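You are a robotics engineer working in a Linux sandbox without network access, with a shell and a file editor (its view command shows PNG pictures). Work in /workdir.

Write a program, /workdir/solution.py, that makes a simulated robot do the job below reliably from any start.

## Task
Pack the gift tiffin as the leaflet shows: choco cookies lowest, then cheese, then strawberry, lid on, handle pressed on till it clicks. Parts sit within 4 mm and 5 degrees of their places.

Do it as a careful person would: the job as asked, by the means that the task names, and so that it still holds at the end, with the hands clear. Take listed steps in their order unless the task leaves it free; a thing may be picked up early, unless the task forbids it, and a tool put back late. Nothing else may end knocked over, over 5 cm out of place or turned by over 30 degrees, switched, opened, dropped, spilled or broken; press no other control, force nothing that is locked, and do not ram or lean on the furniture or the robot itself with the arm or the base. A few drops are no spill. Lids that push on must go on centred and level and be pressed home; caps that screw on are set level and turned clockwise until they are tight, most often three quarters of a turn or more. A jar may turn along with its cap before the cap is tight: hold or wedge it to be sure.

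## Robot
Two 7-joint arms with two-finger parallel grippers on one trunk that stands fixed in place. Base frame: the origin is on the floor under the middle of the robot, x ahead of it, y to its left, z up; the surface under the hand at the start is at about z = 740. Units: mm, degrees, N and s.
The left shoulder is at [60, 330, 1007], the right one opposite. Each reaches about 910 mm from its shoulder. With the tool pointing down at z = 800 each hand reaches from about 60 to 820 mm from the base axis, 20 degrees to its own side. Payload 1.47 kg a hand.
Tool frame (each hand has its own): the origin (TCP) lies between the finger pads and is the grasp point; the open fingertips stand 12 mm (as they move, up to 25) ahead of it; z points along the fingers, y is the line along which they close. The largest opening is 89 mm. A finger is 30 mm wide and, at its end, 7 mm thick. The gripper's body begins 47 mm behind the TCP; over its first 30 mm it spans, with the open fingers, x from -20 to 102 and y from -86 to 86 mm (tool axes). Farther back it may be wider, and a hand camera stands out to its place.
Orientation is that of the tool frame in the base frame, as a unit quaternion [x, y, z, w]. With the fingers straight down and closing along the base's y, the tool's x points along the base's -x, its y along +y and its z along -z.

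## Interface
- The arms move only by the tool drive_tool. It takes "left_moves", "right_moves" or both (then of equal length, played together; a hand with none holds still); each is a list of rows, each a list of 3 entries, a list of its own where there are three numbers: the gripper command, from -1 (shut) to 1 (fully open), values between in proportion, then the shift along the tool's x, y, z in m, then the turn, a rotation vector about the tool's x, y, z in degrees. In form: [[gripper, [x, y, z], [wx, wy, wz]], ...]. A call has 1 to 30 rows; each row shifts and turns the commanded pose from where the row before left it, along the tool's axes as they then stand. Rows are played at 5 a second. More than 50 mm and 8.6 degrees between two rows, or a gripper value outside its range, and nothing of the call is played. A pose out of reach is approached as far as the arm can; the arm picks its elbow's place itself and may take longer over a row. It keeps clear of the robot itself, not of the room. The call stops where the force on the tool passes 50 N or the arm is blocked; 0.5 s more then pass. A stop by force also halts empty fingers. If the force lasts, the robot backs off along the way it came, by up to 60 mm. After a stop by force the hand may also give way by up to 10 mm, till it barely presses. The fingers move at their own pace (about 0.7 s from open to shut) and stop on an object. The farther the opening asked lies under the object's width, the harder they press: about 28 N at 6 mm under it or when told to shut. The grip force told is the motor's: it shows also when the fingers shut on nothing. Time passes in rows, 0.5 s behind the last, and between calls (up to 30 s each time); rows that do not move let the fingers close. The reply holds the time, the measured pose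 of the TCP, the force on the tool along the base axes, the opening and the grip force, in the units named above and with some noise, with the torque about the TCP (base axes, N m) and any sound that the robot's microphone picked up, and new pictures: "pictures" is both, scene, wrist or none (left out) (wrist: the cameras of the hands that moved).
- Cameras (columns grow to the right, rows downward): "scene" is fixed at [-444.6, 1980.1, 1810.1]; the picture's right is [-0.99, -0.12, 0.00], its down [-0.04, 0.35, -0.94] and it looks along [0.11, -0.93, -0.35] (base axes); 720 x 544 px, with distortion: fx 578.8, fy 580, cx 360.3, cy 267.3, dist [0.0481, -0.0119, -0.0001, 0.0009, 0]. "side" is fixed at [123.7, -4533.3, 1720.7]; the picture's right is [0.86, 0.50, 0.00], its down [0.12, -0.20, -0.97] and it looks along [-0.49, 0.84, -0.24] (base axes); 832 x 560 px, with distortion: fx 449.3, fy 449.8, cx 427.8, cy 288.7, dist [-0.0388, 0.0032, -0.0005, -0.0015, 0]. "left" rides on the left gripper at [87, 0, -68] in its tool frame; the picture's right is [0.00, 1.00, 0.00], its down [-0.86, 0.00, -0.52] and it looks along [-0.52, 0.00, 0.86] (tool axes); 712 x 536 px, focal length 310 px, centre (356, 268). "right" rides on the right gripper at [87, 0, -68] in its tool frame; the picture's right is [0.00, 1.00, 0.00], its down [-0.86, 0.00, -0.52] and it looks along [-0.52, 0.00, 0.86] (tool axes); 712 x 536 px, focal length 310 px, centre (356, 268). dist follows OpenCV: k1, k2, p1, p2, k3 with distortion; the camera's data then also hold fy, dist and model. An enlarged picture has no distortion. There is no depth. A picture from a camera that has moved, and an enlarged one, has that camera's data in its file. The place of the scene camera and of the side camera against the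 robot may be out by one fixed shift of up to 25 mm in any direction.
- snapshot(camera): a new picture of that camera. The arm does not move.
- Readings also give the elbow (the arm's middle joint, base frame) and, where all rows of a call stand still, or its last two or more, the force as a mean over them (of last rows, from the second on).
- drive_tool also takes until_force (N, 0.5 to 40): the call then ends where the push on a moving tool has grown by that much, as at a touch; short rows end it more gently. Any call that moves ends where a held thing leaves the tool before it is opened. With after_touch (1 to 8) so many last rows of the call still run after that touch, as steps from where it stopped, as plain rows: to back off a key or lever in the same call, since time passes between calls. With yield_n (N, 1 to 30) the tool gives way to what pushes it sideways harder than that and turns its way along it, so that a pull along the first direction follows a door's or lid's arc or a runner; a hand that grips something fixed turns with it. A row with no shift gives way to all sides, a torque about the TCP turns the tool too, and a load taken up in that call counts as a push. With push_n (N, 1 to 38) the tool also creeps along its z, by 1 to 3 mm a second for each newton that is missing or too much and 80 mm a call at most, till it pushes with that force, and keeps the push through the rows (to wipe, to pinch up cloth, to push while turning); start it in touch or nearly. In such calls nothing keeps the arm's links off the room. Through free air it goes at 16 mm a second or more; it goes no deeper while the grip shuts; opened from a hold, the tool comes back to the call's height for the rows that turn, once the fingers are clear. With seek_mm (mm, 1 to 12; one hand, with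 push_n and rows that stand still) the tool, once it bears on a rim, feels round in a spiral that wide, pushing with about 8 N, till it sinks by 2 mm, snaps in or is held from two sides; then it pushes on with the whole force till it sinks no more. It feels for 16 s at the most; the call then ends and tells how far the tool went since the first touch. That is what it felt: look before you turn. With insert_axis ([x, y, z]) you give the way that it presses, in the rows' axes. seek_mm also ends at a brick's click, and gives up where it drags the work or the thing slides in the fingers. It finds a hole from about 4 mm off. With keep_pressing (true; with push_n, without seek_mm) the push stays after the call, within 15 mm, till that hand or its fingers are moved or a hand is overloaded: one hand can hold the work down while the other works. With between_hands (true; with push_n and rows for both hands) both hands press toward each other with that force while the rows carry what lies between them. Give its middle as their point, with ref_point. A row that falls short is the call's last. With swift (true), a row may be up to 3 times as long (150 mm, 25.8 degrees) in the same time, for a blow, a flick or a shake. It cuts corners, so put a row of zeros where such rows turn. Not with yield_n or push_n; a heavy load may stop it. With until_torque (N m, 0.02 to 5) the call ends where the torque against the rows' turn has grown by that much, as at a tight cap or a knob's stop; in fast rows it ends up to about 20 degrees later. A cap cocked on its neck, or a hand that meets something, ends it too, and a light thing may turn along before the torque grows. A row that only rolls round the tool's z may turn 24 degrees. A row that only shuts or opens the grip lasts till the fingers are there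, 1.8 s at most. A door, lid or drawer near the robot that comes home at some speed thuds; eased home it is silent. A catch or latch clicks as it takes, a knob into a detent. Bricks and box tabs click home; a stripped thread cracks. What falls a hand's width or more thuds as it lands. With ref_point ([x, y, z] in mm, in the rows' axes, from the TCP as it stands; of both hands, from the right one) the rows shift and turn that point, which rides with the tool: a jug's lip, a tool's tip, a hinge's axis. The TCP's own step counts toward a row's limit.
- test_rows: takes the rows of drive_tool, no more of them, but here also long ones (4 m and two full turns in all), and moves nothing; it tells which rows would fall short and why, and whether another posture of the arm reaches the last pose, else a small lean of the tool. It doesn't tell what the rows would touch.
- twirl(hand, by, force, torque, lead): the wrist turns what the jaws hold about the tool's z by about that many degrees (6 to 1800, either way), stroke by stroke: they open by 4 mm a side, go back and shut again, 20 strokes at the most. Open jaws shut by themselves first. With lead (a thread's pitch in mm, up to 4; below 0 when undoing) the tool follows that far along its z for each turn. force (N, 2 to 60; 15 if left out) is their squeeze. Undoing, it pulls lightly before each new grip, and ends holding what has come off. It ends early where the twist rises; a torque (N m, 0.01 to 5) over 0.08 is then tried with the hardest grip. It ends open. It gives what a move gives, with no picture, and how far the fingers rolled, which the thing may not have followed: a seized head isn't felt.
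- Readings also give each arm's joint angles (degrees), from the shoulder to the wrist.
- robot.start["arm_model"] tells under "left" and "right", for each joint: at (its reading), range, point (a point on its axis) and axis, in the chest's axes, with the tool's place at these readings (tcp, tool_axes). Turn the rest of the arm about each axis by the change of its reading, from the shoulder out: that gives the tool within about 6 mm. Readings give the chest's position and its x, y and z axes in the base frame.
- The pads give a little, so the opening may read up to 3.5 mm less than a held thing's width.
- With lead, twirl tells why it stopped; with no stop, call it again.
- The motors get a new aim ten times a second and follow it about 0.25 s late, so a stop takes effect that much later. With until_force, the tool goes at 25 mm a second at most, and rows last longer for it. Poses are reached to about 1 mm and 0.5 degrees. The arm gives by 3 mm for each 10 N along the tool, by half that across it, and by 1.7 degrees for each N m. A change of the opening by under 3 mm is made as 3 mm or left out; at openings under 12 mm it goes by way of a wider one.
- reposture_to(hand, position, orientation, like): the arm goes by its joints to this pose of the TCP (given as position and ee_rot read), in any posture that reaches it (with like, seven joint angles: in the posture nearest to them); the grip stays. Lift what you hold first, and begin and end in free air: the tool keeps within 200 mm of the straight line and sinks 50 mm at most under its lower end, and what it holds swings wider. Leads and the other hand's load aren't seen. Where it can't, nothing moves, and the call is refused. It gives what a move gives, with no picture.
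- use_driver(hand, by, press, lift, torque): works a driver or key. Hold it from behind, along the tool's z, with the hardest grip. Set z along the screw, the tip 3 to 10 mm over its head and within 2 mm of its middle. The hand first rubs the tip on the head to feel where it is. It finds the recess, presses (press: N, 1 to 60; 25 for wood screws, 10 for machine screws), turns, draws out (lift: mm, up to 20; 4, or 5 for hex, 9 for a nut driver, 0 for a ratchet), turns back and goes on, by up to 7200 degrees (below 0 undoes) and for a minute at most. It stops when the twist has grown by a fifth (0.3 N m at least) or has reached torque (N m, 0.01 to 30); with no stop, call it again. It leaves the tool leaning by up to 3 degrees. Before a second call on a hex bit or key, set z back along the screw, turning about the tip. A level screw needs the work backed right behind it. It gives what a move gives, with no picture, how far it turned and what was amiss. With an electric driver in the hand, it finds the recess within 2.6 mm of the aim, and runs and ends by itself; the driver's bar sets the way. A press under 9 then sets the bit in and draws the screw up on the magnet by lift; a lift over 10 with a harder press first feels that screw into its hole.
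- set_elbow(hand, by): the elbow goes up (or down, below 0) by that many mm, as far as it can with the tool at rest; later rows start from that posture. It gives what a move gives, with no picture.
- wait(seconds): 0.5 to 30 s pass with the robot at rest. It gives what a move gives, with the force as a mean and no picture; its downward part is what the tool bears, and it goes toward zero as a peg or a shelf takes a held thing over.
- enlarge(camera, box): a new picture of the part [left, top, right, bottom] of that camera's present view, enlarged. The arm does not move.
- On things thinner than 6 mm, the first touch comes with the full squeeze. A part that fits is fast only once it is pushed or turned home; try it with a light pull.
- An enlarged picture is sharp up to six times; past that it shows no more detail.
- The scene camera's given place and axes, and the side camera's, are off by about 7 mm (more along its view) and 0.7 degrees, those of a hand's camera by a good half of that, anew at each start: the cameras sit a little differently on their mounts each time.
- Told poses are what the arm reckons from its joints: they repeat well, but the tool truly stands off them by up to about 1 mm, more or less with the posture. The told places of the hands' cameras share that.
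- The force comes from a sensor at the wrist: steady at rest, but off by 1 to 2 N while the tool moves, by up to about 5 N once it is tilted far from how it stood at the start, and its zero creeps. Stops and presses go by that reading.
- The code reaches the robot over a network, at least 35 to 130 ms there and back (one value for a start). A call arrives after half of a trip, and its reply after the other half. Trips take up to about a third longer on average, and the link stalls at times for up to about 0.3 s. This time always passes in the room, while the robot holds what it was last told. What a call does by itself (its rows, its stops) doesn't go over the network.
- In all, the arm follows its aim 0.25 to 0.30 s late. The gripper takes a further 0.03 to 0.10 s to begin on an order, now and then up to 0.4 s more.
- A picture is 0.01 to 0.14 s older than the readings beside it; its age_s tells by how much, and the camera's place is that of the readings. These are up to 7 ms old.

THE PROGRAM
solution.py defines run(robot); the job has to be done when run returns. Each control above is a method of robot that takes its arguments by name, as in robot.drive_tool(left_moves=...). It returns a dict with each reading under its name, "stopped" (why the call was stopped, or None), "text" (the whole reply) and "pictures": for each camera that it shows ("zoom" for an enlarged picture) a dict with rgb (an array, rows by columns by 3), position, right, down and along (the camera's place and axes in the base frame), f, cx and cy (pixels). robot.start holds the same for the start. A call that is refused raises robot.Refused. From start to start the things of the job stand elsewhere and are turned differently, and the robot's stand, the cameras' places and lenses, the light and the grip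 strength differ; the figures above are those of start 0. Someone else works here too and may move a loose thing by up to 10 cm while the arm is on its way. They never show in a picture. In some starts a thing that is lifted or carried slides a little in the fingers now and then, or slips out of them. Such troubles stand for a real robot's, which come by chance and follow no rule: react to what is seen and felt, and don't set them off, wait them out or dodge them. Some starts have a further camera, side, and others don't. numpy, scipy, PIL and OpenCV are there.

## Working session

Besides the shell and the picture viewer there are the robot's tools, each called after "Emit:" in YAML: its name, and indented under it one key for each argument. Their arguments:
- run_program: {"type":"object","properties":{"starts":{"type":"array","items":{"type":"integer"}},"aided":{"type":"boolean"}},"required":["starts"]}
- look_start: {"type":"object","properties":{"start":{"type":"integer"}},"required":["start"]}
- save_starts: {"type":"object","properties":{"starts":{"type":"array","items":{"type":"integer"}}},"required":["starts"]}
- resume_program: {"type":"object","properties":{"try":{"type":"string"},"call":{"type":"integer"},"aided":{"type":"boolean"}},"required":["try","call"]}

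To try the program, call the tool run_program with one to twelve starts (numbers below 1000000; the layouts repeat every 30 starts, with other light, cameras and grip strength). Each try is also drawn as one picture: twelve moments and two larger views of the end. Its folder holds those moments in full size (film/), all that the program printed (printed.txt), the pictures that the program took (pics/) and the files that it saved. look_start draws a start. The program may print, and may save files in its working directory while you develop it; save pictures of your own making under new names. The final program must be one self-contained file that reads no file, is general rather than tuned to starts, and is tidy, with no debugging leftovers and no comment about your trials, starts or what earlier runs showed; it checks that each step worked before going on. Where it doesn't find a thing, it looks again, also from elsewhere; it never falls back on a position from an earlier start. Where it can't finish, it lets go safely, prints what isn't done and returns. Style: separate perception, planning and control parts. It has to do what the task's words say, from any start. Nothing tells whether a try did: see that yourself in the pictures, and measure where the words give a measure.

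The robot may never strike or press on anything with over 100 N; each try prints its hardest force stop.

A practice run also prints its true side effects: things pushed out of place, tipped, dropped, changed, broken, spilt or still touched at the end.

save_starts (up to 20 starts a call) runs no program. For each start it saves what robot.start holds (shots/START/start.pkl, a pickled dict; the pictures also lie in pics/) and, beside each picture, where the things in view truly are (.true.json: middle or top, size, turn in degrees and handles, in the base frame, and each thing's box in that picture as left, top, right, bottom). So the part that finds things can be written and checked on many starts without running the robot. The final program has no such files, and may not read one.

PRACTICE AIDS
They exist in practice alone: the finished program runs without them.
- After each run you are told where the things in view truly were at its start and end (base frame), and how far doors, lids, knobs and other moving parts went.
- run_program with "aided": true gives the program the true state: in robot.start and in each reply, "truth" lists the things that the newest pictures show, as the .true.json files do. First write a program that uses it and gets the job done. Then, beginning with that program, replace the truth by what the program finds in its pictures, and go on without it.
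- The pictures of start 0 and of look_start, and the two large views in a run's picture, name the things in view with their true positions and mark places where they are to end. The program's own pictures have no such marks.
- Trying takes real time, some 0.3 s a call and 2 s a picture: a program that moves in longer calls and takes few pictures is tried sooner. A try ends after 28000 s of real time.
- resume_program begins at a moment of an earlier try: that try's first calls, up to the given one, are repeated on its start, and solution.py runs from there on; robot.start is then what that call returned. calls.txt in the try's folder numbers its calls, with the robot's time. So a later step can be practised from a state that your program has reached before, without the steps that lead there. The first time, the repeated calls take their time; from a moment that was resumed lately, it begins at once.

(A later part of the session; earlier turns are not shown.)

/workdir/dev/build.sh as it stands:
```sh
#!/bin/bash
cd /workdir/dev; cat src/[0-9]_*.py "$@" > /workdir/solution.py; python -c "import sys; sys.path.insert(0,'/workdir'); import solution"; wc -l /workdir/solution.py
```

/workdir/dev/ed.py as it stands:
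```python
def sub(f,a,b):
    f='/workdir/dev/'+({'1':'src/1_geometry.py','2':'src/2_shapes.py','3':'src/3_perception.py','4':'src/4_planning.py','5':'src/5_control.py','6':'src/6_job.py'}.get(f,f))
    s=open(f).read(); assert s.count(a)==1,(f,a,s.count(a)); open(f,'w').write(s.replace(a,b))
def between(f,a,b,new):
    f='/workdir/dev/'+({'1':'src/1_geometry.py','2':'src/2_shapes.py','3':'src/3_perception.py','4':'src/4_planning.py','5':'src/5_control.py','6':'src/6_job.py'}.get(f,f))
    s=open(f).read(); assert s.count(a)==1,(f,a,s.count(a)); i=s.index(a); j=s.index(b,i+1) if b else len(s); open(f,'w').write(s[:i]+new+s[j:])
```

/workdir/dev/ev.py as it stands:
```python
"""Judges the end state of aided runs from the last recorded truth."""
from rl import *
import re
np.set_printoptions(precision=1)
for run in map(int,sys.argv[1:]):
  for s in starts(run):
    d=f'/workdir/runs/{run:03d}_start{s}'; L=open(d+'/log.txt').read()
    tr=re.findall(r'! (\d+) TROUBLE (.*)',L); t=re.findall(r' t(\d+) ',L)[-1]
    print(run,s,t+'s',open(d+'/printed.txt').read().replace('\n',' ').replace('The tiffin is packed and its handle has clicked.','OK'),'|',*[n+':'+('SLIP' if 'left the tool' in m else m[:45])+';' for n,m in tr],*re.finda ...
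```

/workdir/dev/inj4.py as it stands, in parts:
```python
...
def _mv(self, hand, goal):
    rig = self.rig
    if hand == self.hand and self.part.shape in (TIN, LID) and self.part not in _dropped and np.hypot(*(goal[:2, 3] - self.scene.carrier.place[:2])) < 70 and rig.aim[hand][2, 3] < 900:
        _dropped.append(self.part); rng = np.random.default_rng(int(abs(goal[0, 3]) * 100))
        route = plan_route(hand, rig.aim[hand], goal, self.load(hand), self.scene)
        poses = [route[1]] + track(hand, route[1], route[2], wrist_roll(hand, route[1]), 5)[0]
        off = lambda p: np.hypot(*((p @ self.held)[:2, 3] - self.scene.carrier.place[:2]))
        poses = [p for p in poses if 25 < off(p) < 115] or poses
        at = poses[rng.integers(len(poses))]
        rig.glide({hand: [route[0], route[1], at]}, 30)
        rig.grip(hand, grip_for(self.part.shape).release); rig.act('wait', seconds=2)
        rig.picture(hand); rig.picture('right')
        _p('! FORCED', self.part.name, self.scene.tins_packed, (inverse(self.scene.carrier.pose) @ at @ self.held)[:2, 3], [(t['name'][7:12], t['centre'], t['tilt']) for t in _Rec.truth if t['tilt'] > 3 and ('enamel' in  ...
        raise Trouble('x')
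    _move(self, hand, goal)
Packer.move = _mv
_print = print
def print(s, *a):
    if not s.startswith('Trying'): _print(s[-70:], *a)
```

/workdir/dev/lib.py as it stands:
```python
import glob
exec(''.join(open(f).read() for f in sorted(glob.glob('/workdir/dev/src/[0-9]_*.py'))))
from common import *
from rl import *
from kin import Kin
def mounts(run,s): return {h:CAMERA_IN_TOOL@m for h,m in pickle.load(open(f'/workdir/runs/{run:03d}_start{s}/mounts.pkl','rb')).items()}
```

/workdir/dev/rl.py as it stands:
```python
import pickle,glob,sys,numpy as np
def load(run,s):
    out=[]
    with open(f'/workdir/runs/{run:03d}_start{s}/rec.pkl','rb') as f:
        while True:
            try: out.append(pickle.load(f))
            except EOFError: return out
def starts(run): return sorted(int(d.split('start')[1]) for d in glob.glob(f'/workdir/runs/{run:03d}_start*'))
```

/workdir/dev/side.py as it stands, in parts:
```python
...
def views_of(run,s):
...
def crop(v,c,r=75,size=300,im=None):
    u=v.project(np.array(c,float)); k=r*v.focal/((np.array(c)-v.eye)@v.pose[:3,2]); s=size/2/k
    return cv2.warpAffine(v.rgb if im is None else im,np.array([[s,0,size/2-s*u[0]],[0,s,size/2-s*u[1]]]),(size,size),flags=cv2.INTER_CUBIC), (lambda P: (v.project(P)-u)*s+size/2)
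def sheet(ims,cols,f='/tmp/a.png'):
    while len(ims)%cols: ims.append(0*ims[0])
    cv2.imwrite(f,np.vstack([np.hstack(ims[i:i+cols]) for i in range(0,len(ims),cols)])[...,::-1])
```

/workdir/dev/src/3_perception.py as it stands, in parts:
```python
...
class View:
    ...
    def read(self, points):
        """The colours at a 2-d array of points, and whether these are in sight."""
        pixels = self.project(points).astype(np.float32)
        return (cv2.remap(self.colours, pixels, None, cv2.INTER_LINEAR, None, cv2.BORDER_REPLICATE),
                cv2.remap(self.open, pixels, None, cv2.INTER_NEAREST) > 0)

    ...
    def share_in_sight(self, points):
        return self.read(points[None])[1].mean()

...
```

Emit:
run_program:
  starts: [1,3,4,6,7,8,10,11]
  aided: true

```text
start 1: the program crashed; ended at 8 s after 2 calls; force stops 0; side effects: none; picture: runs/033_start1/film.png
truly, at the start (base frame, mm): tiffin carrier frame middle [436.0, 354.0, 820.0], turned 24.0 degrees; enamel tin middle [288.0, 139.0, 762.0], turned 45.0 degrees; choco cookie stack middle [545.0, 97.0, 754.0], turned 30.0 degrees; enamel tin middle [430.0, 544.0, 762.0], turned -64.0 degrees; cheese cookie stack middle [390.0, -72.0, 754.0], turned 65.0 degrees; enamel tin middle [247.0, 486.0, 762.0], turned -146.0 degrees; strawberry cookie stack middle [580.0, -80.0, 754.0], turned -25.0 degrees; enamel lid middle [441.0, 82.0, 756.0], turned 87.0 degrees; carrying handle middle [255.0, -120.0, 748.0], turned 40.0 degrees; handle rest middle [470.0, -100.0, 752.0], turned -90.0 degrees; tiffin leaflet middle [731.0, 280.0, 873.0], turned -86.0 degrees
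truly, at the end (base frame, mm): tiffin carrier frame middle [436.0, 354.0, 820.0], turned 24.0 degrees; enamel tin middle [288.0, 139.0, 762.0], turned 45.0 degrees; choco cookie stack middle [545.0, 97.0, 754.0], turned 30.0 degrees; enamel tin middle [430.0, 544.0, 762.0], turned -64.0 degrees; cheese cookie stack middle [390.0, -72.0, 754.0], turned 65.0 degrees; enamel tin middle [247.0, 486.0, 762.0], turned -146.0 degrees; strawberry cookie stack middle [580.0, -80.0, 754.0], turned -25.0 degrees; enamel lid middle [441.0, 82.0, 756.0], turned 87.0 degrees; carrying handle middle [255.0, -120.0, 748.0], turned 40.0 degrees; tiffin leaflet middle [731.0, 280.0, 873.0], turned -86.0 degrees
^^^^^^^^^^^^^^^^^^^^^^^^^^^^^^^^^^^^^^^^^^^^^^
  File "solution.py", line 1326, in glide
    return self.play(tracks, **options)
           ~~~~~~~~~^^^^^^^^^^^^^^^^^^^
  File "solution.py", line 1306, in play
    self.act('drive_tool', **rows, **options)
    ~~~~~~~~^^^^^^^^^^^^^^^^^^^^^^^^^^^^^^^^^
  File "solution.py", line 1280, in act
    self.reading = self.call(control, **arguments)
                   ~~~~~~~~~^^^^^^^^^^^^^^^^^^^^^^
  File "solution.py", line 1275, in call
    return getattr(self.robot, control)(**arguments)
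           ~~~~~~~~~~~~~~~~~~~~~~~~~~~~^^^^^^^^^^^^^
  File "solution.py", line 1889, in call
    _p('!' if heard or st not in ('', 'TOUCH') else '+' if st or name != 'drive_tool' else '.', '%d t%.0f %s %s n%d' % (_Rec.n, rep['time'], name[:5], h[0], len(k.get(h + '_moves', []))), np.array(rep[h + '_position']), 'e', rep[h + '_position'] - _Rec.rig.aim[h][:3, 3], '%.1f' % np.linalg.norm(turn_of(e)), 'F', np.array(rep[h + '_wrist_force']), 'w', rep[h + '_grip_width'], rep[h + '_gripper_force'], st, *heard, '| q', np.round(rep[h + '_joint angles']).astype(int), 'el', round(rep[h + '_elbow'][2]))
    ~~^^^^^^^^^^^^^^^^^^^^^^^^^^^^^^^^^^^^^^^^^^^^^^^^^^^^^^^^^^^^^^^^^^^^^^^^^^^^^^^^^^^^^^^^^^^^^^^^^^^^^^^^^^^^^^^^^^^^^^^^^^^^^^^^^^^^^^^^^^^^^^^^^^^^^^^^^^^^^^^^^^^^^^^^^^^^^^^^^^^^^^^^^^^^^^^^^^^^^^^^^^^^^^^^^^^^^^^^^^^^^^^^^^^^^^^^^^^^^^^^^^^^^^^^^^^^^^^^^^^^^^^^^^^^^^^^^^^^^^^^^^^^^^^^^^^^^^^^^^^^^^^^^^^^^^^^^^^^^^^^^^^^^^^^^^^^^^^^^^^^^^^^^^^^^^^^^^^^^^^^^^^^^^^^^^^^^^^^^^^^^^^^^^^^^^^^^^^^^^^^^^^^^^^^^^^^^^^^^^^^^^^^^^^^^^^^^^^^^^^^^^^^^^^^^^^^^^^^^^^^^^^^^^^^^^^^^^^^^^^^^^^^^^^^^^^^^^^^^^^^
  File "solution.py", line 1869, in _p
    def _p(*a): print(*a, file=_log)
                ~~~~~^^^^^^^^^^^^^^^
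TypeError: print() got an unexpected keyword argument 'file'

During handling of the above exception, another exception occurred:

Traceback (most recent call last):
  File "solution.py", line 1959, in run
    except Exception: _p('!', _tb.format_exc()); print(_tb.format_exc().splitlines()[-1][-90:])
                      ~~^^^^^^^^^^^^^^^^^^^^^^^
  File "solution.py", line 1869, in _p
    def _p(*a): print(*a, file=_log)
                ~~~~~^^^^^^^^^^^^^^^
TypeError: print() got an unexpected keyword argument 'file'

start 3: the program crashed; ended at 2 s after 2 calls; force stops 0; side effects: none; picture: runs/033_start3/film.png
truly, at the start (base frame, mm): tiffin carrier frame middle [463.0, 148.0, 820.0], turned -90.0 degrees; enamel tin middle [301.0, 222.0, 762.0], turned 104.0 degrees; choco cookie stack middle [290.0, 17.0, 754.0], turned -56.0 degrees; enamel tin middle [327.0, 412.0, 762.0], turned -4.0 degrees; cheese cookie stack middle [362.0, -146.0, 754.0], turned -114.0 degrees; enamel tin middle [512.0, 503.0, 762.0], turned 46.0 degrees; strawberry cookie stack middle [236.0, -117.0, 754.0], turned -38.0 degrees; enamel lid middle [503.0, -29.0, 756.0], turned 40.0 degrees; carrying handle middle [575.0, -215.0, 748.0], turned -112.0 degrees; tiffin leaflet middle [726.0, 121.0, 873.0], turned -82.0 degrees; handle rest middle [470.0, -200.0, 752.0], turned -90.0 degrees
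truly, at the end (base frame, mm): tiffin carrier frame middle [463.0, 148.0, 820.0], turned -90.0 degrees; enamel tin middle [301.0, 222.0, 762.0], turned 104.0 degrees; choco cookie stack middle [290.0, 17.0, 754.0], turned -56.0 degrees; enamel tin middle [327.0, 412.0, 762.0], turned -4.0 degrees; cheese cookie stack middle [362.0, -146.0, 754.0], turned -114.0 degrees; enamel tin middle [512.0, 503.0, 762.0], turned 46.0 degrees; strawberry cookie stack middle [236.0, -117.0, 754.0], turned -38.0 degrees; enamel lid middle [503.0, -29.0, 756.0], turned 40.0 degrees; carrying handle middle [575.0, -215.0, 748.0], turned -112.0 degrees; handle rest middle [470.0, -200.0, 752.0], turned -90.0 degrees; tiffin leaflet middle [726.0, 121.0, 873.0], turned -82.0 degrees
and: [aloft]})
    ~~~~~~~~~~^^^^^^^^^^^^^^^^^
  File "solution.py", line 1326, in glide
    return self.play(tracks, **options)
           ~~~~~~~~~^^^^^^^^^^^^^^^^^^^
  File "solution.py", line 1306, in play
    self.act('drive_tool', **rows, **options)
    ~~~~~~~~^^^^^^^^^^^^^^^^^^^^^^^^^^^^^^^^^
  File "solution.py", line 1280, in act
    self.reading = self.call(control, **arguments)
                   ~~~~~~~~~^^^^^^^^^^^^^^^^^^^^^^
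  File "solution.py", line 1275, in call
    return getattr(self.robot, control)(**arguments)
           ~~~~~~~~~~~~~~~~~~~~~~~~~~~~^^^^^^^^^^^^^
  File "solution.py", line 1889, in call
    _p('!' if heard or st not in ('', 'TOUCH') else '+' if st or name != 'drive_tool' else '.', '%d t%.0f %s %s n%d' % (_Rec.n, rep['time'], name[:5], h[0], len(k.get(h + '_moves', []))), np.array(rep[h + '_position']), 'e', rep[h + '_position'] - _Rec.rig.aim[h][:3, 3], '%.1f' % np.linalg.norm(turn_of(e)), 'F', np.array(rep[h + '_wrist_force']), 'w', rep[h + '_grip_width'], rep[h + '_gripper_force'], st, *heard, '| q', np.round(rep[h + '_joint angles']).astype(int), 'el', round(rep[h + '_elbow'][2]))
    ~~^^^^^^^^^^^^^^^^^^^^^^^^^^^^^^^^^^^^^^^^^^^^^^^^^^^^^^^^^^^^^^^^^^^^^^^^^^^^^^^^^^^^^^^^^^^^^^^^^^^^^^^^^^^^^^^^^^^^^^^^^^^^^^^^^^^^^^^^^^^^^^^^^^^^^^^^^^^^^^^^^^^^^^^^^^^^^^^^^^^^^^^^^^^^^^^^^^^^^^^^^^^^^^^^^^^^^^^^^^^^^^^^^^^^^^^^^^^^^^^^^^^^^^^^^^^^^^^^^^^^^^^^^^^^^^^^^^^^^^^^^^^^^^^^^^^^^^^^^^^^^^^^^^^^^^^^^^^^^^^^^^^^^^^^^^^^^^^^^^^^^^^^^^^^^^^^^^^^^^^^^^^^^^^^^^^^^^^^^^^^^^^^^^^^^^^^^^^^^^^^^^^^^^^^^^^^^^^^^^^^^^^^^^^^^^^^^^^^^^^^^^^^^^^^^^^^^^^^^^^^^^^^^^^^^^^^^^^^^^^^^^^^^^^^^^^^^^^^^^^^
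  File "solution.py", line 1869, in _p
    def _p(*a): print(*a, file=_log)
                ~~~~~^^^^^^^^^^^^^^^
TypeError: print() got an unexpected keyword argument 'file'

During handling of the above exception, another exception occurred:

Traceback (most recent call last):
  File "solution.py", line 1959, in run
    except Exception: _p('!', _tb.format_exc()); print(_tb.format_exc().splitlines()[-1][-90:])
                      ~~^^^^^^^^^^^^^^^^^^^^^^^
  File "solution.py", line 1869, in _p
    def _p(*a): print(*a, file=_log)
                ~~~~~^^^^^^^^^^^^^^^
TypeError: print() got an unexpected keyword argument 'file'

start 4: the program crashed; ended at 8 s after 2 calls; force stops 0; side effects: none; picture: runs/033_start4/film.png
truly, at the start (base frame, mm): tiffin carrier frame middle [593.0, 434.0, 820.0], turned -108.0 degrees; enamel tin middle [464.0, 196.0, 762.0], turned -79.0 degrees; choco cookie stack middle [451.0, -34.0, 754.0], turned 1.0 degrees; enamel tin middle [377.0, 434.0, 762.0], turned 135.0 degrees; cheese cookie stack middle [370.0, -200.0, 754.0], turned 171.0 degrees; enamel tin middle [457.0, 597.0, 762.0], turned 171.0 degrees; strawberry cookie stack middle [356.0, -48.0, 754.0], turned 162.0 degrees; enamel lid middle [561.0, 16.0, 756.0], turned 39.0 degrees; carrying handle middle [659.0, -226.0, 759.0], turned -163.0 degrees; handle rest middle [632.0, -243.0, 752.0], turned -60.0 degrees
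truly, at the end (base frame, mm): tiffin carrier frame middle [593.0, 434.0, 820.0], turned -108.0 degrees; enamel tin middle [464.0, 196.0, 762.0], turned -79.0 degrees; choco cookie stack middle [451.0, -34.0, 754.0], turned 1.0 degrees; enamel tin middle [377.0, 434.0, 762.0], turned 135.0 degrees; cheese cookie stack middle [370.0, -200.0, 754.0], turned 171.0 degrees; enamel tin middle [457.0, 597.0, 762.0], turned 171.0 degrees; strawberry cookie stack middle [356.0, -48.0, 754.0], turned 162.0 degrees; enamel lid middle [561.0, 16.0, 756.0], turned 39.0 degrees; carrying handle middle [659.0, -226.0, 759.0], turned -163.0 degrees
^^^^^^^^^^^^^^^^^^^^^^^^^^^^^^^^^^^^^^^^^^^^^^
  File "solution.py", line 1326, in glide
    return self.play(tracks, **options)
           ~~~~~~~~~^^^^^^^^^^^^^^^^^^^
  File "solution.py", line 1306, in play
    self.act('drive_tool', **rows, **options)
    ~~~~~~~~^^^^^^^^^^^^^^^^^^^^^^^^^^^^^^^^^
  File "solution.py", line 1280, in act
    self.reading = self.call(control, **arguments)
                   ~~~~~~~~~^^^^^^^^^^^^^^^^^^^^^^
  File "solution.py", line 1275, in call
    return getattr(self.robot, control)(**arguments)
           ~~~~~~~~~~~~~~~~~~~~~~~~~~~~^^^^^^^^^^^^^
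  File "solution.py", line 1889, in call
    _p('!' if heard or st not in ('', 'TOUCH') else '+' if st or name != 'drive_tool' else '.', '%d t%.0f %s %s n%d' % (_Rec.n, rep['time'], name[:5], h[0], len(k.get(h + '_moves', []))), np.array(rep[h + '_position']), 'e', rep[h + '_position'] - _Rec.rig.aim[h][:3, 3], '%.1f' % np.linalg.norm(turn_of(e)), 'F', np.array(rep[h + '_wrist_force']), 'w', rep[h + '_grip_width'], rep[h + '_gripper_force'], st, *heard, '| q', np.round(rep[h + '_joint angles']).astype(int), 'el', round(rep[h + '_elbow'][2]))
    ~~^^^^^^^^^^^^^^^^^^^^^^^^^^^^^^^^^^^^^^^^^^^^^^^^^^^^^^^^^^^^^^^^^^^^^^^^^^^^^^^^^^^^^^^^^^^^^^^^^^^^^^^^^^^^^^^^^^^^^^^^^^^^^^^^^^^^^^^^^^^^^^^^^^^^^^^^^^^^^^^^^^^^^^^^^^^^^^^^^^^^^^^^^^^^^^^^^^^^^^^^^^^^^^^^^^^^^^^^^^^^^^^^^^^^^^^^^^^^^^^^^^^^^^^^^^^^^^^^^^^^^^^^^^^^^^^^^^^^^^^^^^^^^^^^^^^^^^^^^^^^^^^^^^^^^^^^^^^^^^^^^^^^^^^^^^^^^^^^^^^^^^^^^^^^^^^^^^^^^^^^^^^^^^^^^^^^^^^^^^^^^^^^^^^^^^^^^^^^^^^^^^^^^^^^^^^^^^^^^^^^^^^^^^^^^^^^^^^^^^^^^^^^^^^^^^^^^^^^^^^^^^^^^^^^^^^^^^^^^^^^^^^^^^^^^^^^^^^^^^^^
  File "solution.py", line 1869, in _p
    def _p(*a): print(*a, file=_log)
                ~~~~~^^^^^^^^^^^^^^^
TypeError: print() got an unexpected keyword argument 'file'

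During handling of the above exception, another exception occurred:

Traceback (most recent call last):
  File "solution.py", line 1959, in run
    except Exception: _p('!', _tb.format_exc()); print(_tb.format_exc().splitlines()[-1][-90:])
                      ~~^^^^^^^^^^^^^^^^^^^^^^^
  File "solution.py", line 1869, in _p
    def _p(*a): print(*a, file=_log)
                ~~~~~^^^^^^^^^^^^^^^
TypeError: print() got an unexpected keyword argument 'file'

start 6: the program crashed; ended at 8 s after 2 calls; force stops 0; side effects: none; picture: runs/033_start6/film.png
truly, at the start (base frame, mm): tiffin carrier frame middle [488.0, 104.0, 820.0], turned -93.0 degrees; enamel tin middle [339.0, 246.0, 762.0], turned -99.0 degrees; choco cookie stack middle [372.0, 107.0, 754.0], turned -172.0 degrees; enamel tin middle [607.0, 408.0, 762.0], turned -125.0 degrees; cheese cookie stack middle [345.0, -130.0, 754.0], turned -132.0 degrees; enamel tin middle [434.0, 549.0, 762.0], turned 129.0 degrees; strawberry cookie stack middle [517.0, 260.0, 754.0], turned -87.0 degrees; enamel lid middle [349.0, -9.0, 756.0], turned 8.0 degrees; carrying handle middle [464.0, -108.0, 748.0], turned 1.0 degrees; handle rest middle [570.0, -200.0, 752.0], turned -90.0 degrees; tiffin leaflet middle [835.0, 166.0, 873.0], turned -97.0 degrees
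truly, at the end (base frame, mm): tiffin carrier frame middle [488.0, 104.0, 820.0], turned -93.0 degrees; enamel tin middle [339.0, 246.0, 762.0], turned -99.0 degrees; choco cookie stack middle [372.0, 107.0, 754.0], turned -172.0 degrees; enamel tin middle [607.0, 408.0, 762.0], turned -125.0 degrees; cheese cookie stack middle [345.0, -130.0, 754.0], turned -132.0 degrees; enamel tin middle [434.0, 549.0, 762.0], turned 129.0 degrees; strawberry cookie stack middle [517.0, 260.0, 754.0], turned -87.0 degrees; enamel lid middle [349.0, -9.0, 756.0], turned 8.0 degrees; carrying handle middle [464.0, -108.0, 748.0], turned 1.0 degrees; tiffin leaflet middle [835.0, 166.0, 873.0], turned -97.0 degrees
^^^^^^^^^^^^^^^^^^^^^^^^^^^^^^^^^^^^^^^^^^^^^^
  File "solution.py", line 1326, in glide
    return self.play(tracks, **options)
           ~~~~~~~~~^^^^^^^^^^^^^^^^^^^
  File "solution.py", line 1306, in play
    self.act('drive_tool', **rows, **options)
    ~~~~~~~~^^^^^^^^^^^^^^^^^^^^^^^^^^^^^^^^^
  File "solution.py", line 1280, in act
    self.reading = self.call(control, **arguments)
                   ~~~~~~~~~^^^^^^^^^^^^^^^^^^^^^^
  File "solution.py", line 1275, in call
    return getattr(self.robot, control)(**arguments)
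           ~~~~~~~~~~~~~~~~~~~~~~~~~~~~^^^^^^^^^^^^^
  File "solution.py", line 1889, in call
    _p('!' if heard or st not in ('', 'TOUCH') else '+' if st or name != 'drive_tool' else '.', '%d t%.0f %s %s n%d' % (_Rec.n, rep['time'], name[:5], h[0], len(k.get(h + '_moves', []))), np.array(rep[h + '_position']), 'e', rep[h + '_position'] - _Rec.rig.aim[h][:3, 3], '%.1f' % np.linalg.norm(turn_of(e)), 'F', np.array(rep[h + '_wrist_force']), 'w', rep[h + '_grip_width'], rep[h + '_gripper_force'], st, *heard, '| q', np.round(rep[h + '_joint angles']).astype(int), 'el', round(rep[h + '_elbow'][2]))
    ~~^^^^^^^^^^^^^^^^^^^^^^^^^^^^^^^^^^^^^^^^^^^^^^^^^^^^^^^^^^^^^^^^^^^^^^^^^^^^^^^^^^^^^^^^^^^^^^^^^^^^^^^^^^^^^^^^^^^^^^^^^^^^^^^^^^^^^^^^^^^^^^^^^^^^^^^^^^^^^^^^^^^^^^^^^^^^^^^^^^^^^^^^^^^^^^^^^^^^^^^^^^^^^^^^^^^^^^^^^^^^^^^^^^^^^^^^^^^^^^^^^^^^^^^^^^^^^^^^^^^^^^^^^^^^^^^^^^^^^^^^^^^^^^^^^^^^^^^^^^^^^^^^^^^^^^^^^^^^^^^^^^^^^^^^^^^^^^^^^^^^^^^^^^^^^^^^^^^^^^^^^^^^^^^^^^^^^^^^^^^^^^^^^^^^^^^^^^^^^^^^^^^^^^^^^^^^^^^^^^^^^^^^^^^^^^^^^^^^^^^^^^^^^^^^^^^^^^^^^^^^^^^^^^^^^^^^^^^^^^^^^^^^^^^^^^^^^^^^^^^^
  File "solution.py", line 1869, in _p
    def _p(*a): print(*a, file=_log)
                ~~~~~^^^^^^^^^^^^^^^
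TypeError: print() got an unexpected keyword argument 'file'

During handling of the above exception, another exception occurred:

Traceback (most recent call last):
  File "solution.py", line 1959, in run
    except Exception: _p('!', _tb.format_exc()); print(_tb.format_exc().splitlines()[-1][-90:])
                      ~~^^^^^^^^^^^^^^^^^^^^^^^
  File "solution.py", line 1869, in _p
    def _p(*a): print(*a, file=_log)
                ~~~~~^^^^^^^^^^^^^^^
TypeError: print() got an unexpected keyword argument 'file'

start 7: the program crashed; ended at 2 s after 2 calls; force stops 0; side effects: none; picture: runs/033_start7/film.png
truly, at the start (base frame, mm): tiffin carrier frame middle [448.0, 10.0, 820.0], turned 91.0 degrees; enamel tin middle [352.0, 271.0, 762.0], turned 130.0 degrees; choco cookie stack middle [317.0, -85.0, 754.0], turned -118.0 degrees; enamel tin middle [539.0, 170.0, 762.0], turned -159.0 degrees; cheese cookie stack middle [403.0, -246.0, 754.0], turned -131.0 degrees; enamel tin middle [413.0, 500.0, 762.0], turned -118.0 degrees; strawberry cookie stack middle [564.0, 33.0, 754.0], turned -24.0 degrees; enamel lid middle [298.0, 96.0, 756.0], turned -134.0 degrees; carrying handle middle [537.0, -319.0, 760.0], turned -83.0 degrees; handle rest middle [532.0, -229.0, 752.0], turned -123.0 degrees; tiffin leaflet middle [766.0, 113.0, 873.0], turned -96.0 degrees
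truly, at the end (base frame, mm): tiffin carrier frame middle [448.0, 10.0, 820.0], turned 91.0 degrees; enamel tin middle [352.0, 271.0, 762.0], turned 130.0 degrees; choco cookie stack middle [317.0, -85.0, 754.0], turned -118.0 degrees; enamel tin middle [539.0, 170.0, 762.0], turned -159.0 degrees; cheese cookie stack middle [403.0, -246.0, 754.0], turned -131.0 degrees; enamel tin middle [413.0, 500.0, 762.0], turned -118.0 degrees; strawberry cookie stack middle [564.0, 33.0, 754.0], turned -24.0 degrees; enamel lid middle [298.0, 96.0, 756.0], turned -134.0 degrees; carrying handle middle [537.0, -319.0, 760.0], turned -83.0 degrees; handle rest middle [532.0, -229.0, 752.0], turned -123.0 degrees; tiffin leaflet middle [766.0, 113.0, 873.0], turned -96.0 degrees
and: [aloft]})
    ~~~~~~~~~~^^^^^^^^^^^^^^^^^
  File "solution.py", line 1326, in glide
    return self.play(tracks, **options)
           ~~~~~~~~~^^^^^^^^^^^^^^^^^^^
  File "solution.py", line 1306, in play
    self.act('drive_tool', **rows, **options)
    ~~~~~~~~^^^^^^^^^^^^^^^^^^^^^^^^^^^^^^^^^
  File "solution.py", line 1280, in act
    self.reading = self.call(control, **arguments)
                   ~~~~~~~~~^^^^^^^^^^^^^^^^^^^^^^
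  File "solution.py", line 1275, in call
    return getattr(self.robot, control)(**arguments)
           ~~~~~~~~~~~~~~~~~~~~~~~~~~~~^^^^^^^^^^^^^
  File "solution.py", line 1889, in call
    _p('!' if heard or st not in ('', 'TOUCH') else '+' if st or name != 'drive_tool' else '.', '%d t%.0f %s %s n%d' % (_Rec.n, rep['time'], name[:5], h[0], len(k.get(h + '_moves', []))), np.array(rep[h + '_position']), 'e', rep[h + '_position'] - _Rec.rig.aim[h][:3, 3], '%.1f' % np.linalg.norm(turn_of(e)), 'F', np.array(rep[h + '_wrist_force']), 'w', rep[h + '_grip_width'], rep[h + '_gripper_force'], st, *heard, '| q', np.round(rep[h + '_joint angles']).astype(int), 'el', round(rep[h + '_elbow'][2]))
    ~~^^^^^^^^^^^^^^^^^^^^^^^^^^^^^^^^^^^^^^^^^^^^^^^^^^^^^^^^^^^^^^^^^^^^^^^^^^^^^^^^^^^^^^^^^^^^^^^^^^^^^^^^^^^^^^^^^^^^^^^^^^^^^^^^^^^^^^^^^^^^^^^^^^^^^^^^^^^^^^^^^^^^^^^^^^^^^^^^^^^^^^^^^^^^^^^^^^^^^^^^^^^^^^^^^^^^^^^^^^^^^^^^^^^^^^^^^^^^^^^^^^^^^^^^^^^^^^^^^^^^^^^^^^^^^^^^^^^^^^^^^^^^^^^^^^^^^^^^^^^^^^^^^^^^^^^^^^^^^^^^^^^^^^^^^^^^^^^^^^^^^^^^^^^^^^^^^^^^^^^^^^^^^^^^^^^^^^^^^^^^^^^^^^^^^^^^^^^^^^^^^^^^^^^^^^^^^^^^^^^^^^^^^^^^^^^^^^^^^^^^^^^^^^^^^^^^^^^^^^^^^^^^^^^^^^^^^^^^^^^^^^^^^^^^^^^^^^^^^^^^
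  File "solution.py", line 1869, in _p
    def _p(*a): print(*a, file=_log)
                ~~~~~^^^^^^^^^^^^^^^
TypeError: print() got an unexpected keyword argument 'file'

During handling of the above exception, another exception occurred:

Traceback (most recent call last):
  File "solution.py", line 1959, in run
    except Exception: _p('!', _tb.format_exc()); print(_tb.format_exc().splitlines()[-1][-90:])
                      ~~^^^^^^^^^^^^^^^^^^^^^^^
  File "solution.py", line 1869, in _p
    def _p(*a): print(*a, file=_log)
                ~~~~~^^^^^^^^^^^^^^^
TypeError: print() got an unexpected keyword argument 'file'

start 8: the program crashed; ended at 8 s after 2 calls; force stops 0; side effects: none; picture: runs/033_start8/film.png
truly, at the start (base frame, mm): tiffin carrier frame middle [556.0, 269.0, 820.0], turned 82.0 degrees; enamel tin middle [291.0, 298.0, 762.0], turned -122.0 degrees; choco cookie stack middle [322.0, -59.0, 754.0], turned -161.0 degrees; enamel tin middle [517.0, 472.0, 762.0], turned 1.0 degrees; cheese cookie stack middle [446.0, -170.0, 754.0], turned -172.0 degrees; enamel tin middle [342.0, 573.0, 762.0], turned 97.0 degrees; strawberry cookie stack middle [245.0, 123.0, 754.0], turned 124.0 degrees; enamel lid middle [440.0, 37.0, 756.0], turned -76.0 degrees; carrying handle middle [611.0, -125.0, 756.0], turned -74.0 degrees; handle rest middle [624.0, -63.0, 752.0], turned -55.0 degrees; tiffin leaflet middle [754.0, 384.0, 873.0], turned -83.0 degrees
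truly, at the end (base frame, mm): tiffin carrier frame middle [556.0, 269.0, 820.0], turned 82.0 degrees; enamel tin middle [291.0, 298.0, 762.0], turned -122.0 degrees; choco cookie stack middle [322.0, -59.0, 754.0], turned -161.0 degrees; enamel tin middle [517.0, 472.0, 762.0], turned 1.0 degrees; cheese cookie stack middle [446.0, -170.0, 754.0], turned -172.0 degrees; enamel tin middle [342.0, 573.0, 762.0], turned 97.0 degrees; strawberry cookie stack middle [245.0, 123.0, 754.0], turned 124.0 degrees; enamel lid middle [440.0, 37.0, 756.0], turned -76.0 degrees; carrying handle middle [611.0, -125.0, 756.0], turned -74.0 degrees
^^^^^^^^^^^^^^^^^^^^^^^^^^^^^^^^^^^^^^^^^^^^^^
  File "solution.py", line 1326, in glide
    return self.play(tracks, **options)
           ~~~~~~~~~^^^^^^^^^^^^^^^^^^^
  File "solution.py", line 1306, in play
    self.act('drive_tool', **rows, **options)
    ~~~~~~~~^^^^^^^^^^^^^^^^^^^^^^^^^^^^^^^^^
  File "solution.py", line 1280, in act
    self.reading = self.call(control, **arguments)
                   ~~~~~~~~~^^^^^^^^^^^^^^^^^^^^^^
  File "solution.py", line 1275, in call
    return getattr(self.robot, control)(**arguments)
           ~~~~~~~~~~~~~~~~~~~~~~~~~~~~^^^^^^^^^^^^^
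  File "solution.py", line 1889, in call
    _p('!' if heard or st not in ('', 'TOUCH') else '+' if st or name != 'drive_tool' else '.', '%d t%.0f %s %s n%d' % (_Rec.n, rep['time'], name[:5], h[0], len(k.get(h + '_moves', []))), np.array(rep[h + '_position']), 'e', rep[h + '_position'] - _Rec.rig.aim[h][:3, 3], '%.1f' % np.linalg.norm(turn_of(e)), 'F', np.array(rep[h + '_wrist_force']), 'w', rep[h + '_grip_width'], rep[h + '_gripper_force'], st, *heard, '| q', np.round(rep[h + '_joint angles']).astype(int), 'el', round(rep[h + '_elbow'][2]))
    ~~^^^^^^^^^^^^^^^^^^^^^^^^^^^^^^^^^^^^^^^^^^^^^^^^^^^^^^^^^^^^^^^^^^^^^^^^^^^^^^^^^^^^^^^^^^^^^^^^^^^^^^^^^^^^^^^^^^^^^^^^^^^^^^^^^^^^^^^^^^^^^^^^^^^^^^^^^^^^^^^^^^^^^^^^^^^^^^^^^^^^^^^^^^^^^^^^^^^^^^^^^^^^^^^^^^^^^^^^^^^^^^^^^^^^^^^^^^^^^^^^^^^^^^^^^^^^^^^^^^^^^^^^^^^^^^^^^^^^^^^^^^^^^^^^^^^^^^^^^^^^^^^^^^^^^^^^^^^^^^^^^^^^^^^^^^^^^^^^^^^^^^^^^^^^^^^^^^^^^^^^^^^^^^^^^^^^^^^^^^^^^^^^^^^^^^^^^^^^^^^^^^^^^^^^^^^^^^^^^^^^^^^^^^^^^^^^^^^^^^^^^^^^^^^^^^^^^^^^^^^^^^^^^^^^^^^^^^^^^^^^^^^^^^^^^^^^^^^^^^^^
  File "solution.py", line 1869, in _p
    def _p(*a): print(*a, file=_log)
                ~~~~~^^^^^^^^^^^^^^^
TypeError: print() got an unexpected keyword argument 'file'

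During handling of the above exception, another exception occurred:

Traceback (most recent call last):
  File "solution.py", line 1959, in run
    except Exception: _p('!', _tb.format_exc()); print(_tb.format_exc().splitlines()[-1][-90:])
                      ~~^^^^^^^^^^^^^^^^^^^^^^^
  File "solution.py", line 1869, in _p
    def _p(*a): print(*a, file=_log)
                ~~~~~^^^^^^^^^^^^^^^
TypeError: print() got an unexpected keyword argument 'file'

start 10: the program crashed; ended at 8 s after 2 calls; force stops 0; side effects: none; picture: runs/033_start10/film.png
truly, at the start (base frame, mm): tiffin carrier frame middle [335.0, 322.0, 820.0], turned -63.0 degrees; enamel tin middle [248.0, 500.0, 762.0], turned -103.0 degrees; choco cookie stack middle [238.0, -39.0, 754.0], turned -17.0 degrees; enamel tin middle [435.0, 493.0, 762.0], turned -24.0 degrees; cheese cookie stack middle [448.0, 92.0, 754.0], turned 7.0 degrees; enamel tin middle [411.0, 721.0, 762.0], turned 33.0 degrees; strawberry cookie stack middle [356.0, -66.0, 754.0], turned 80.0 degrees; enamel lid middle [326.0, 150.0, 756.0], turned 68.0 degrees; carrying handle middle [516.0, 236.0, 748.0], turned 45.0 degrees; handle rest middle [470.0, -50.0, 752.0], turned -90.0 degrees; tiffin leaflet middle [709.0, 273.0, 873.0], turned -89.0 degrees
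truly, at the end (base frame, mm): tiffin carrier frame middle [335.0, 322.0, 820.0], turned -63.0 degrees; enamel tin middle [248.0, 500.0, 762.0], turned -103.0 degrees; choco cookie stack middle [238.0, -39.0, 754.0], turned -17.0 degrees; enamel tin middle [435.0, 493.0, 762.0], turned -24.0 degrees; cheese cookie stack middle [448.0, 92.0, 754.0], turned 7.0 degrees; enamel tin middle [411.0, 721.0, 762.0], turned 33.0 degrees; strawberry cookie stack middle [356.0, -66.0, 754.0], turned 80.0 degrees; enamel lid middle [326.0, 150.0, 756.0], turned 68.0 degrees; carrying handle middle [516.0, 236.0, 748.0], turned 45.0 degrees; tiffin leaflet middle [709.0, 273.0, 873.0], turned -89.0 degrees
^^^^^^^^^^^^^^^^^^^^^^^^^^^^^^^^^^^^^^^^^^^^^^
  File "solution.py", line 1326, in glide
    return self.play(tracks, **options)
           ~~~~~~~~~^^^^^^^^^^^^^^^^^^^
  File "solution.py", line 1306, in play
    self.act('drive_tool', **rows, **options)
    ~~~~~~~~^^^^^^^^^^^^^^^^^^^^^^^^^^^^^^^^^
  File "solution.py", line 1280, in act
    self.reading = self.call(control, **arguments)
                   ~~~~~~~~~^^^^^^^^^^^^^^^^^^^^^^
  File "solution.py", line 1275, in call
    return getattr(self.robot, control)(**arguments)
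           ~~~~~~~~~~~~~~~~~~~~~~~~~~~~^^^^^^^^^^^^^
  File "solution.py", line 1889, in call
    _p('!' if heard or st not in ('', 'TOUCH') else '+' if st or name != 'drive_tool' else '.', '%d t%.0f %s %s n%d' % (_Rec.n, rep['time'], name[:5], h[0], len(k.get(h + '_moves', []))), np.array(rep[h + '_position']), 'e', rep[h + '_position'] - _Rec.rig.aim[h][:3, 3], '%.1f' % np.linalg.norm(turn_of(e)), 'F', np.array(rep[h + '_wrist_force']), 'w', rep[h + '_grip_width'], rep[h + '_gripper_force'], st, *heard, '| q', np.round(rep[h + '_joint angles']).astype(int), 'el', round(rep[h + '_elbow'][2]))
    ~~^^^^^^^^^^^^^^^^^^^^^^^^^^^^^^^^^^^^^^^^^^^^^^^^^^^^^^^^^^^^^^^^^^^^^^^^^^^^^^^^^^^^^^^^^^^^^^^^^^^^^^^^^^^^^^^^^^^^^^^^^^^^^^^^^^^^^^^^^^^^^^^^^^^^^^^^^^^^^^^^^^^^^^^^^^^^^^^^^^^^^^^^^^^^^^^^^^^^^^^^^^^^^^^^^^^^^^^^^^^^^^^^^^^^^^^^^^^^^^^^^^^^^^^^^^^^^^^^^^^^^^^^^^^^^^^^^^^^^^^^^^^^^^^^^^^^^^^^^^^^^^^^^^^^^^^^^^^^^^^^^^^^^^^^^^^^^^^^^^^^^^^^^^^^^^^^^^^^^^^^^^^^^^^^^^^^^^^^^^^^^^^^^^^^^^^^^^^^^^^^^^^^^^^^^^^^^^^^^^^^^^^^^^^^^^^^^^^^^^^^^^^^^^^^^^^^^^^^^^^^^^^^^^^^^^^^^^^^^^^^^^^^^^^^^^^^^^^^^^^^
  File "solution.py", line 1869, in _p
    def _p(*a): print(*a, file=_log)
                ~~~~~^^^^^^^^^^^^^^^
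TypeError: print() got an unexpected keyword argument 'file'

During handling of the above exception, another exception occurred:

Traceback (most recent call last):
  File "solution.py", line 1959, in run
    except Exception: _p('!', _tb.format_exc()); print(_tb.format_exc().splitlines()[-1][-90:])
                      ~~^^^^^^^^^^^^^^^^^^^^^^^
  File "solution.py", line 1869, in _p
    def _p(*a): print(*a, file=_log)
                ~~~~~^^^^^^^^^^^^^^^
TypeError: print() got an unexpected keyword argument 'file'

start 11: the program crashed; ended at 8 s after 2 calls; force stops 0; side effects: none; picture: runs/033_start11/film.png
truly, at the start (base frame, mm): tiffin carrier frame middle [430.0, 264.0, 820.0], turned -175.0 degrees; enamel tin middle [331.0, 471.0, 762.0], turned 4.0 degrees; choco cookie stack middle [225.0, -143.0, 754.0], turned -12.0 degrees; enamel tin middle [510.0, 454.0, 762.0], turned -77.0 degrees; cheese cookie stack middle [296.0, 159.0, 754.0], turned 8.0 degrees; enamel tin middle [350.0, 678.0, 762.0], turned 109.0 degrees; strawberry cookie stack middle [237.0, 56.0, 754.0], turned 176.0 degrees; enamel lid middle [422.0, 87.0, 756.0], turned 33.0 degrees; carrying handle middle [375.0, -94.0, 762.0], turned -41.0 degrees; handle rest middle [351.0, -127.0, 752.0], turned -68.0 degrees
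truly, at the end (base frame, mm): tiffin carrier frame middle [430.0, 264.0, 820.0], turned -175.0 degrees; enamel tin middle [331.0, 471.0, 762.0], turned 4.0 degrees; choco cookie stack middle [225.0, -143.0, 754.0], turned -12.0 degrees; enamel tin middle [510.0, 454.0, 762.0], turned -77.0 degrees; cheese cookie stack middle [296.0, 159.0, 754.0], turned 8.0 degrees; enamel tin middle [350.0, 678.0, 762.0], turned 109.0 degrees; strawberry cookie stack middle [237.0, 56.0, 754.0], turned 176.0 degrees; enamel lid middle [422.0, 87.0, 756.0], turned 33.0 degrees; carrying handle middle [375.0, -94.0, 762.0], turned -41.0 degrees
^^^^^^^^^^^^^^^^^^^^^^^^^^^^^^^^^^^^^^^^^^^^^^
  File "solution.py", line 1326, in glide
    return self.play(tracks, **options)
           ~~~~~~~~~^^^^^^^^^^^^^^^^^^^
  File "solution.py", line 1306, in play
    self.act('drive_tool', **rows, **options)
    ~~~~~~~~^^^^^^^^^^^^^^^^^^^^^^^^^^^^^^^^^
  File "solution.py", line 1280, in act
    self.reading = self.call(control, **arguments)
                   ~~~~~~~~~^^^^^^^^^^^^^^^^^^^^^^
  File "solution.py", line 1275, in call
    return getattr(self.robot, control)(**arguments)
           ~~~~~~~~~~~~~~~~~~~~~~~~~~~~^^^^^^^^^^^^^
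  File "solution.py", line 1889, in call
    _p('!' if heard or st not in ('', 'TOUCH') else '+' if st or name != 'drive_tool' else '.', '%d t%.0f %s %s n%d' % (_Rec.n, rep['time'], name[:5], h[0], len(k.get(h + '_moves', []))), np.array(rep[h + '_position']), 'e', rep[h + '_position'] - _Rec.rig.aim[h][:3, 3], '%.1f' % np.linalg.norm(turn_of(e)), 'F', np.array(rep[h + '_wrist_force']), 'w', rep[h + '_grip_width'], rep[h + '_gripper_force'], st, *heard, '| q', np.round(rep[h + '_joint angles']).astype(int), 'el', round(rep[h + '_elbow'][2]))
    ~~^^^^^^^^^^^^^^^^^^^^^^^^^^^^^^^^^^^^^^^^^^^^^^^^^^^^^^^^^^^^^^^^^^^^^^^^^^^^^^^^^^^^^^^^^^^^^^^^^^^^^^^^^^^^^^^^^^^^^^^^^^^^^^^^^^^^^^^^^^^^^^^^^^^^^^^^^^^^^^^^^^^^^^^^^^^^^^^^^^^^^^^^^^^^^^^^^^^^^^^^^^^^^^^^^^^^^^^^^^^^^^^^^^^^^^^^^^^^^^^^^^^^^^^^^^^^^^^^^^^^^^^^^^^^^^^^^^^^^^^^^^^^^^^^^^^^^^^^^^^^^^^^^^^^^^^^^^^^^^^^^^^^^^^^^^^^^^^^^^^^^^^^^^^^^^^^^^^^^^^^^^^^^^^^^^^^^^^^^^^^^^^^^^^^^^^^^^^^^^^^^^^^^^^^^^^^^^^^^^^^^^^^^^^^^^^^^^^^^^^^^^^^^^^^^^^^^^^^^^^^^^^^^^^^^^^^^^^^^^^^^^^^^^^^^^^^^^^^^^^^
  File "solution.py", line 1869, in _p
    def _p(*a): print(*a, file=_log)
                ~~~~~^^^^^^^^^^^^^^^
TypeError: print() got an unexpected keyword argument 'file'

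During handling of the above exception, another exception occurred:

Traceback (most recent call last):
  File "solution.py", line 1959, in run
    except Exception: _p('!', _tb.format_exc()); print(_tb.format_exc().splitlines()[-1][-90:])
                      ~~^^^^^^^^^^^^^^^^^^^^^^^
  File "solution.py", line 1869, in _p
    def _p(*a): print(*a, file=_log)
                ~~~~~^^^^^^^^^^^^^^^
TypeError: print() got an unexpected keyword argument 'file'
```

```bash
cd /workdir/runs; for d in 033_*; do echo $d; grep -h FORCED $d/log.txt | sed 's/\.0//g; s/! FORCED//' | cut -c1-200; done; cd ../dev; python ev.py 33 | cut -c1-420
```

```text
033_start1
033_start10
033_start11
033_start3
033_start4
033_start6
033_start7
033_start8Traceback (most recent call last):
  File "/workdir/dev/ev.py", line 8, in <module>
    tr=re.findall(r'! (\d+) TROUBLE (.*)',L); t=re.findall(r' t(\d+) ',L)[-1]
                                                ~~~~~~~~~~~~~~~~~~~~~~~~~^^^^
IndexError: list index out of range
```

```bash
cd /workdir/dev; python - <<'E'
s=open('inj4.py').read(); open('inj4.py','w').write(s[:s.index('_print = print')])
E
./build.sh inj4.py rec.py; rm -rf /workdir/runs/033_*/rec.pkl
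```

```text
1958 /workdir/solution.py
```

Emit:
run_program:
  starts: [1]
  aided: true

```text
start 1: the program ran to its end; ended at 1332 s after 466 calls; force stops 0; side effects: none; picture: runs/034_start1/film.png
truly, at the start (base frame, mm): tiffin carrier frame middle [436.0, 354.0, 820.0], turned 24.0 degrees; enamel tin middle [288.0, 139.0, 762.0], turned 45.0 degrees; choco cookie stack middle [545.0, 97.0, 754.0], turned 30.0 degrees; enamel tin middle [430.0, 544.0, 762.0], turned -64.0 degrees; cheese cookie stack middle [390.0, -72.0, 754.0], turned 65.0 degrees; enamel tin middle [247.0, 486.0, 762.0], turned -146.0 degrees; strawberry cookie stack middle [580.0, -80.0, 754.0], turned -25.0 degrees; enamel lid middle [441.0, 82.0, 756.0], turned 87.0 degrees; carrying handle middle [255.0, -120.0, 748.0], turned 40.0 degrees; handle rest middle [470.0, -100.0, 752.0], turned -90.0 degrees; tiffin leaflet middle [731.0, 280.0, 873.0], turned -86.0 degrees
truly, at the end (base frame, mm): tiffin carrier frame middle [441.0, 354.0, 820.0], turned 32.0 degrees; enamel tin middle [382.0, 272.0, 790.0], turned -35.0 degrees; choco cookie stack middle [441.0, 354.0, 766.0], turned 56.0 degrees; enamel tin middle [442.0, 353.0, 767.0], turned -148.0 degrees; cheese cookie stack middle [442.0, 354.0, 808.0], turned 73.0 degrees; enamel tin middle [442.0, 354.0, 809.0], turned 32.0 degrees; strawberry cookie stack middle [580.0, -80.0, 754.0], turned -25.0 degrees; enamel lid middle [441.0, 82.0, 756.0], turned 87.0 degrees; carrying handle middle [255.0, -120.0, 748.0], turned 40.0 degrees
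Trying again with the tin: the tin had moved
Trying again with the tin: x
Trying again with the tin: x
Trying again with the tin: x
Trying again with the tin: no hand could get at the tin
Trying again with the tin: the tin could not be found
Trying again with the tin: the tin could not be found
Trying again with the tin: no hand could get at the tin
Trying again with the tin: the tin could not be found
Trying again with the tin: the tin could not be found
Trying again with the tin: the tin could not be found
Trying again with the tin: the tin could not be found
Not packed: tin, strawberry cookies, lid, handle. Reason: the tin could not be found
cpu 507
```

```bash
cd /workdir/runs; for d in 034_*; do echo $d; grep -h FORCED $d/log.txt | sed 's/\.0//g; s/! FORCED//' | cut -c1-200; done; cd ../dev; python ev.py 34 | cut -c1-420
```

```text
034_start1
 tin 0 [56.  28.1] [('tin', [426, 357, 782], 23)]
 tin 1 [-26.7  68.1] []
 tin 2 [-67.1 -26.9] [('tin', [386, 298, 917], 18)]
34 1 1332s Trying again with the tin: the tin had moved Trying again with the tin: x Trying again with the tin: x Trying again with the tin: x Trying again with the tin: no hand could get at the tin Trying again with the tin: the tin could not be found Trying again with the tin: the tin could not be found Trying again with the tin: no hand could get at the tin Trying again with the tin: the tin could not be found Try
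```

```bash
cd /workdir/dev; python - <<'E'
from ed import *
sub('ev.py',"open(d+'/printed.txt').read().replace('\\n',' ')","re.sub('Trying again.*\\n','',open(d+'/printed.txt').read()).replace('\\n',' ')")
E
grep -n "FORCED\|locate tin True\|TROUBLE" /workdir/runs/034_start1/log.txt | tail -14 | cut -c1-150 | head -8; python - <<'E'
from side import *
V=views_of(34,1); c=np.array([382.,272,790])
ks=[n for n in V if V[n].truth and any(np.linalg.norm(c-t['centre'])<5 for t in V[n].truth)]
print([t for t in V[ks[0]].truth if np.linalg.norm(c-t['centre'])<5], ks[:6])
sheet([crop(V[n],c,110)[0] for n in ks[:6] if V[n].share_in_sight(c[None])][:4],4)
E
```

```text
177:! 147 locate tin True locate_lost [252.  437.7 740. ] moved 228 ERR [0.  0.7 0.5] yaw 0.6 tilt 0.0/0
245:! FORCED tin 2 [-67.1 -26.9] [('tin', [386.0, 298.0, 917.0], 18)]
246:! 208 TROUBLE x
258:! 218 locate tin True locate_lost [798.9 239.3 740. ] moved 443 ERR [ 356.9 -113.7   -4.5] yaw 11.7 tilt 0.0/0
259:! 218 TROUBLE no hand could get at the tin
295:! 251 TROUBLE the tin could not be found
331:! 284 TROUBLE the tin could not be found
338:! 289 locate tin True locate_lost [714.5 453.2 795.3] moved 237 ERR [252.9 103.2  -3.6] yaw 33.2 tilt 63.2/0
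[{'name': 'enamel tin', 'centre': [382.0, 272.0, 790.0], 'size': [136.0, 92.0, 45.0], 'yaw': -35.0, 'tilt': 66, 'foot_top_z': [733.0, 846.0]}] [212, 214, 216, 218, 221, 223]
```

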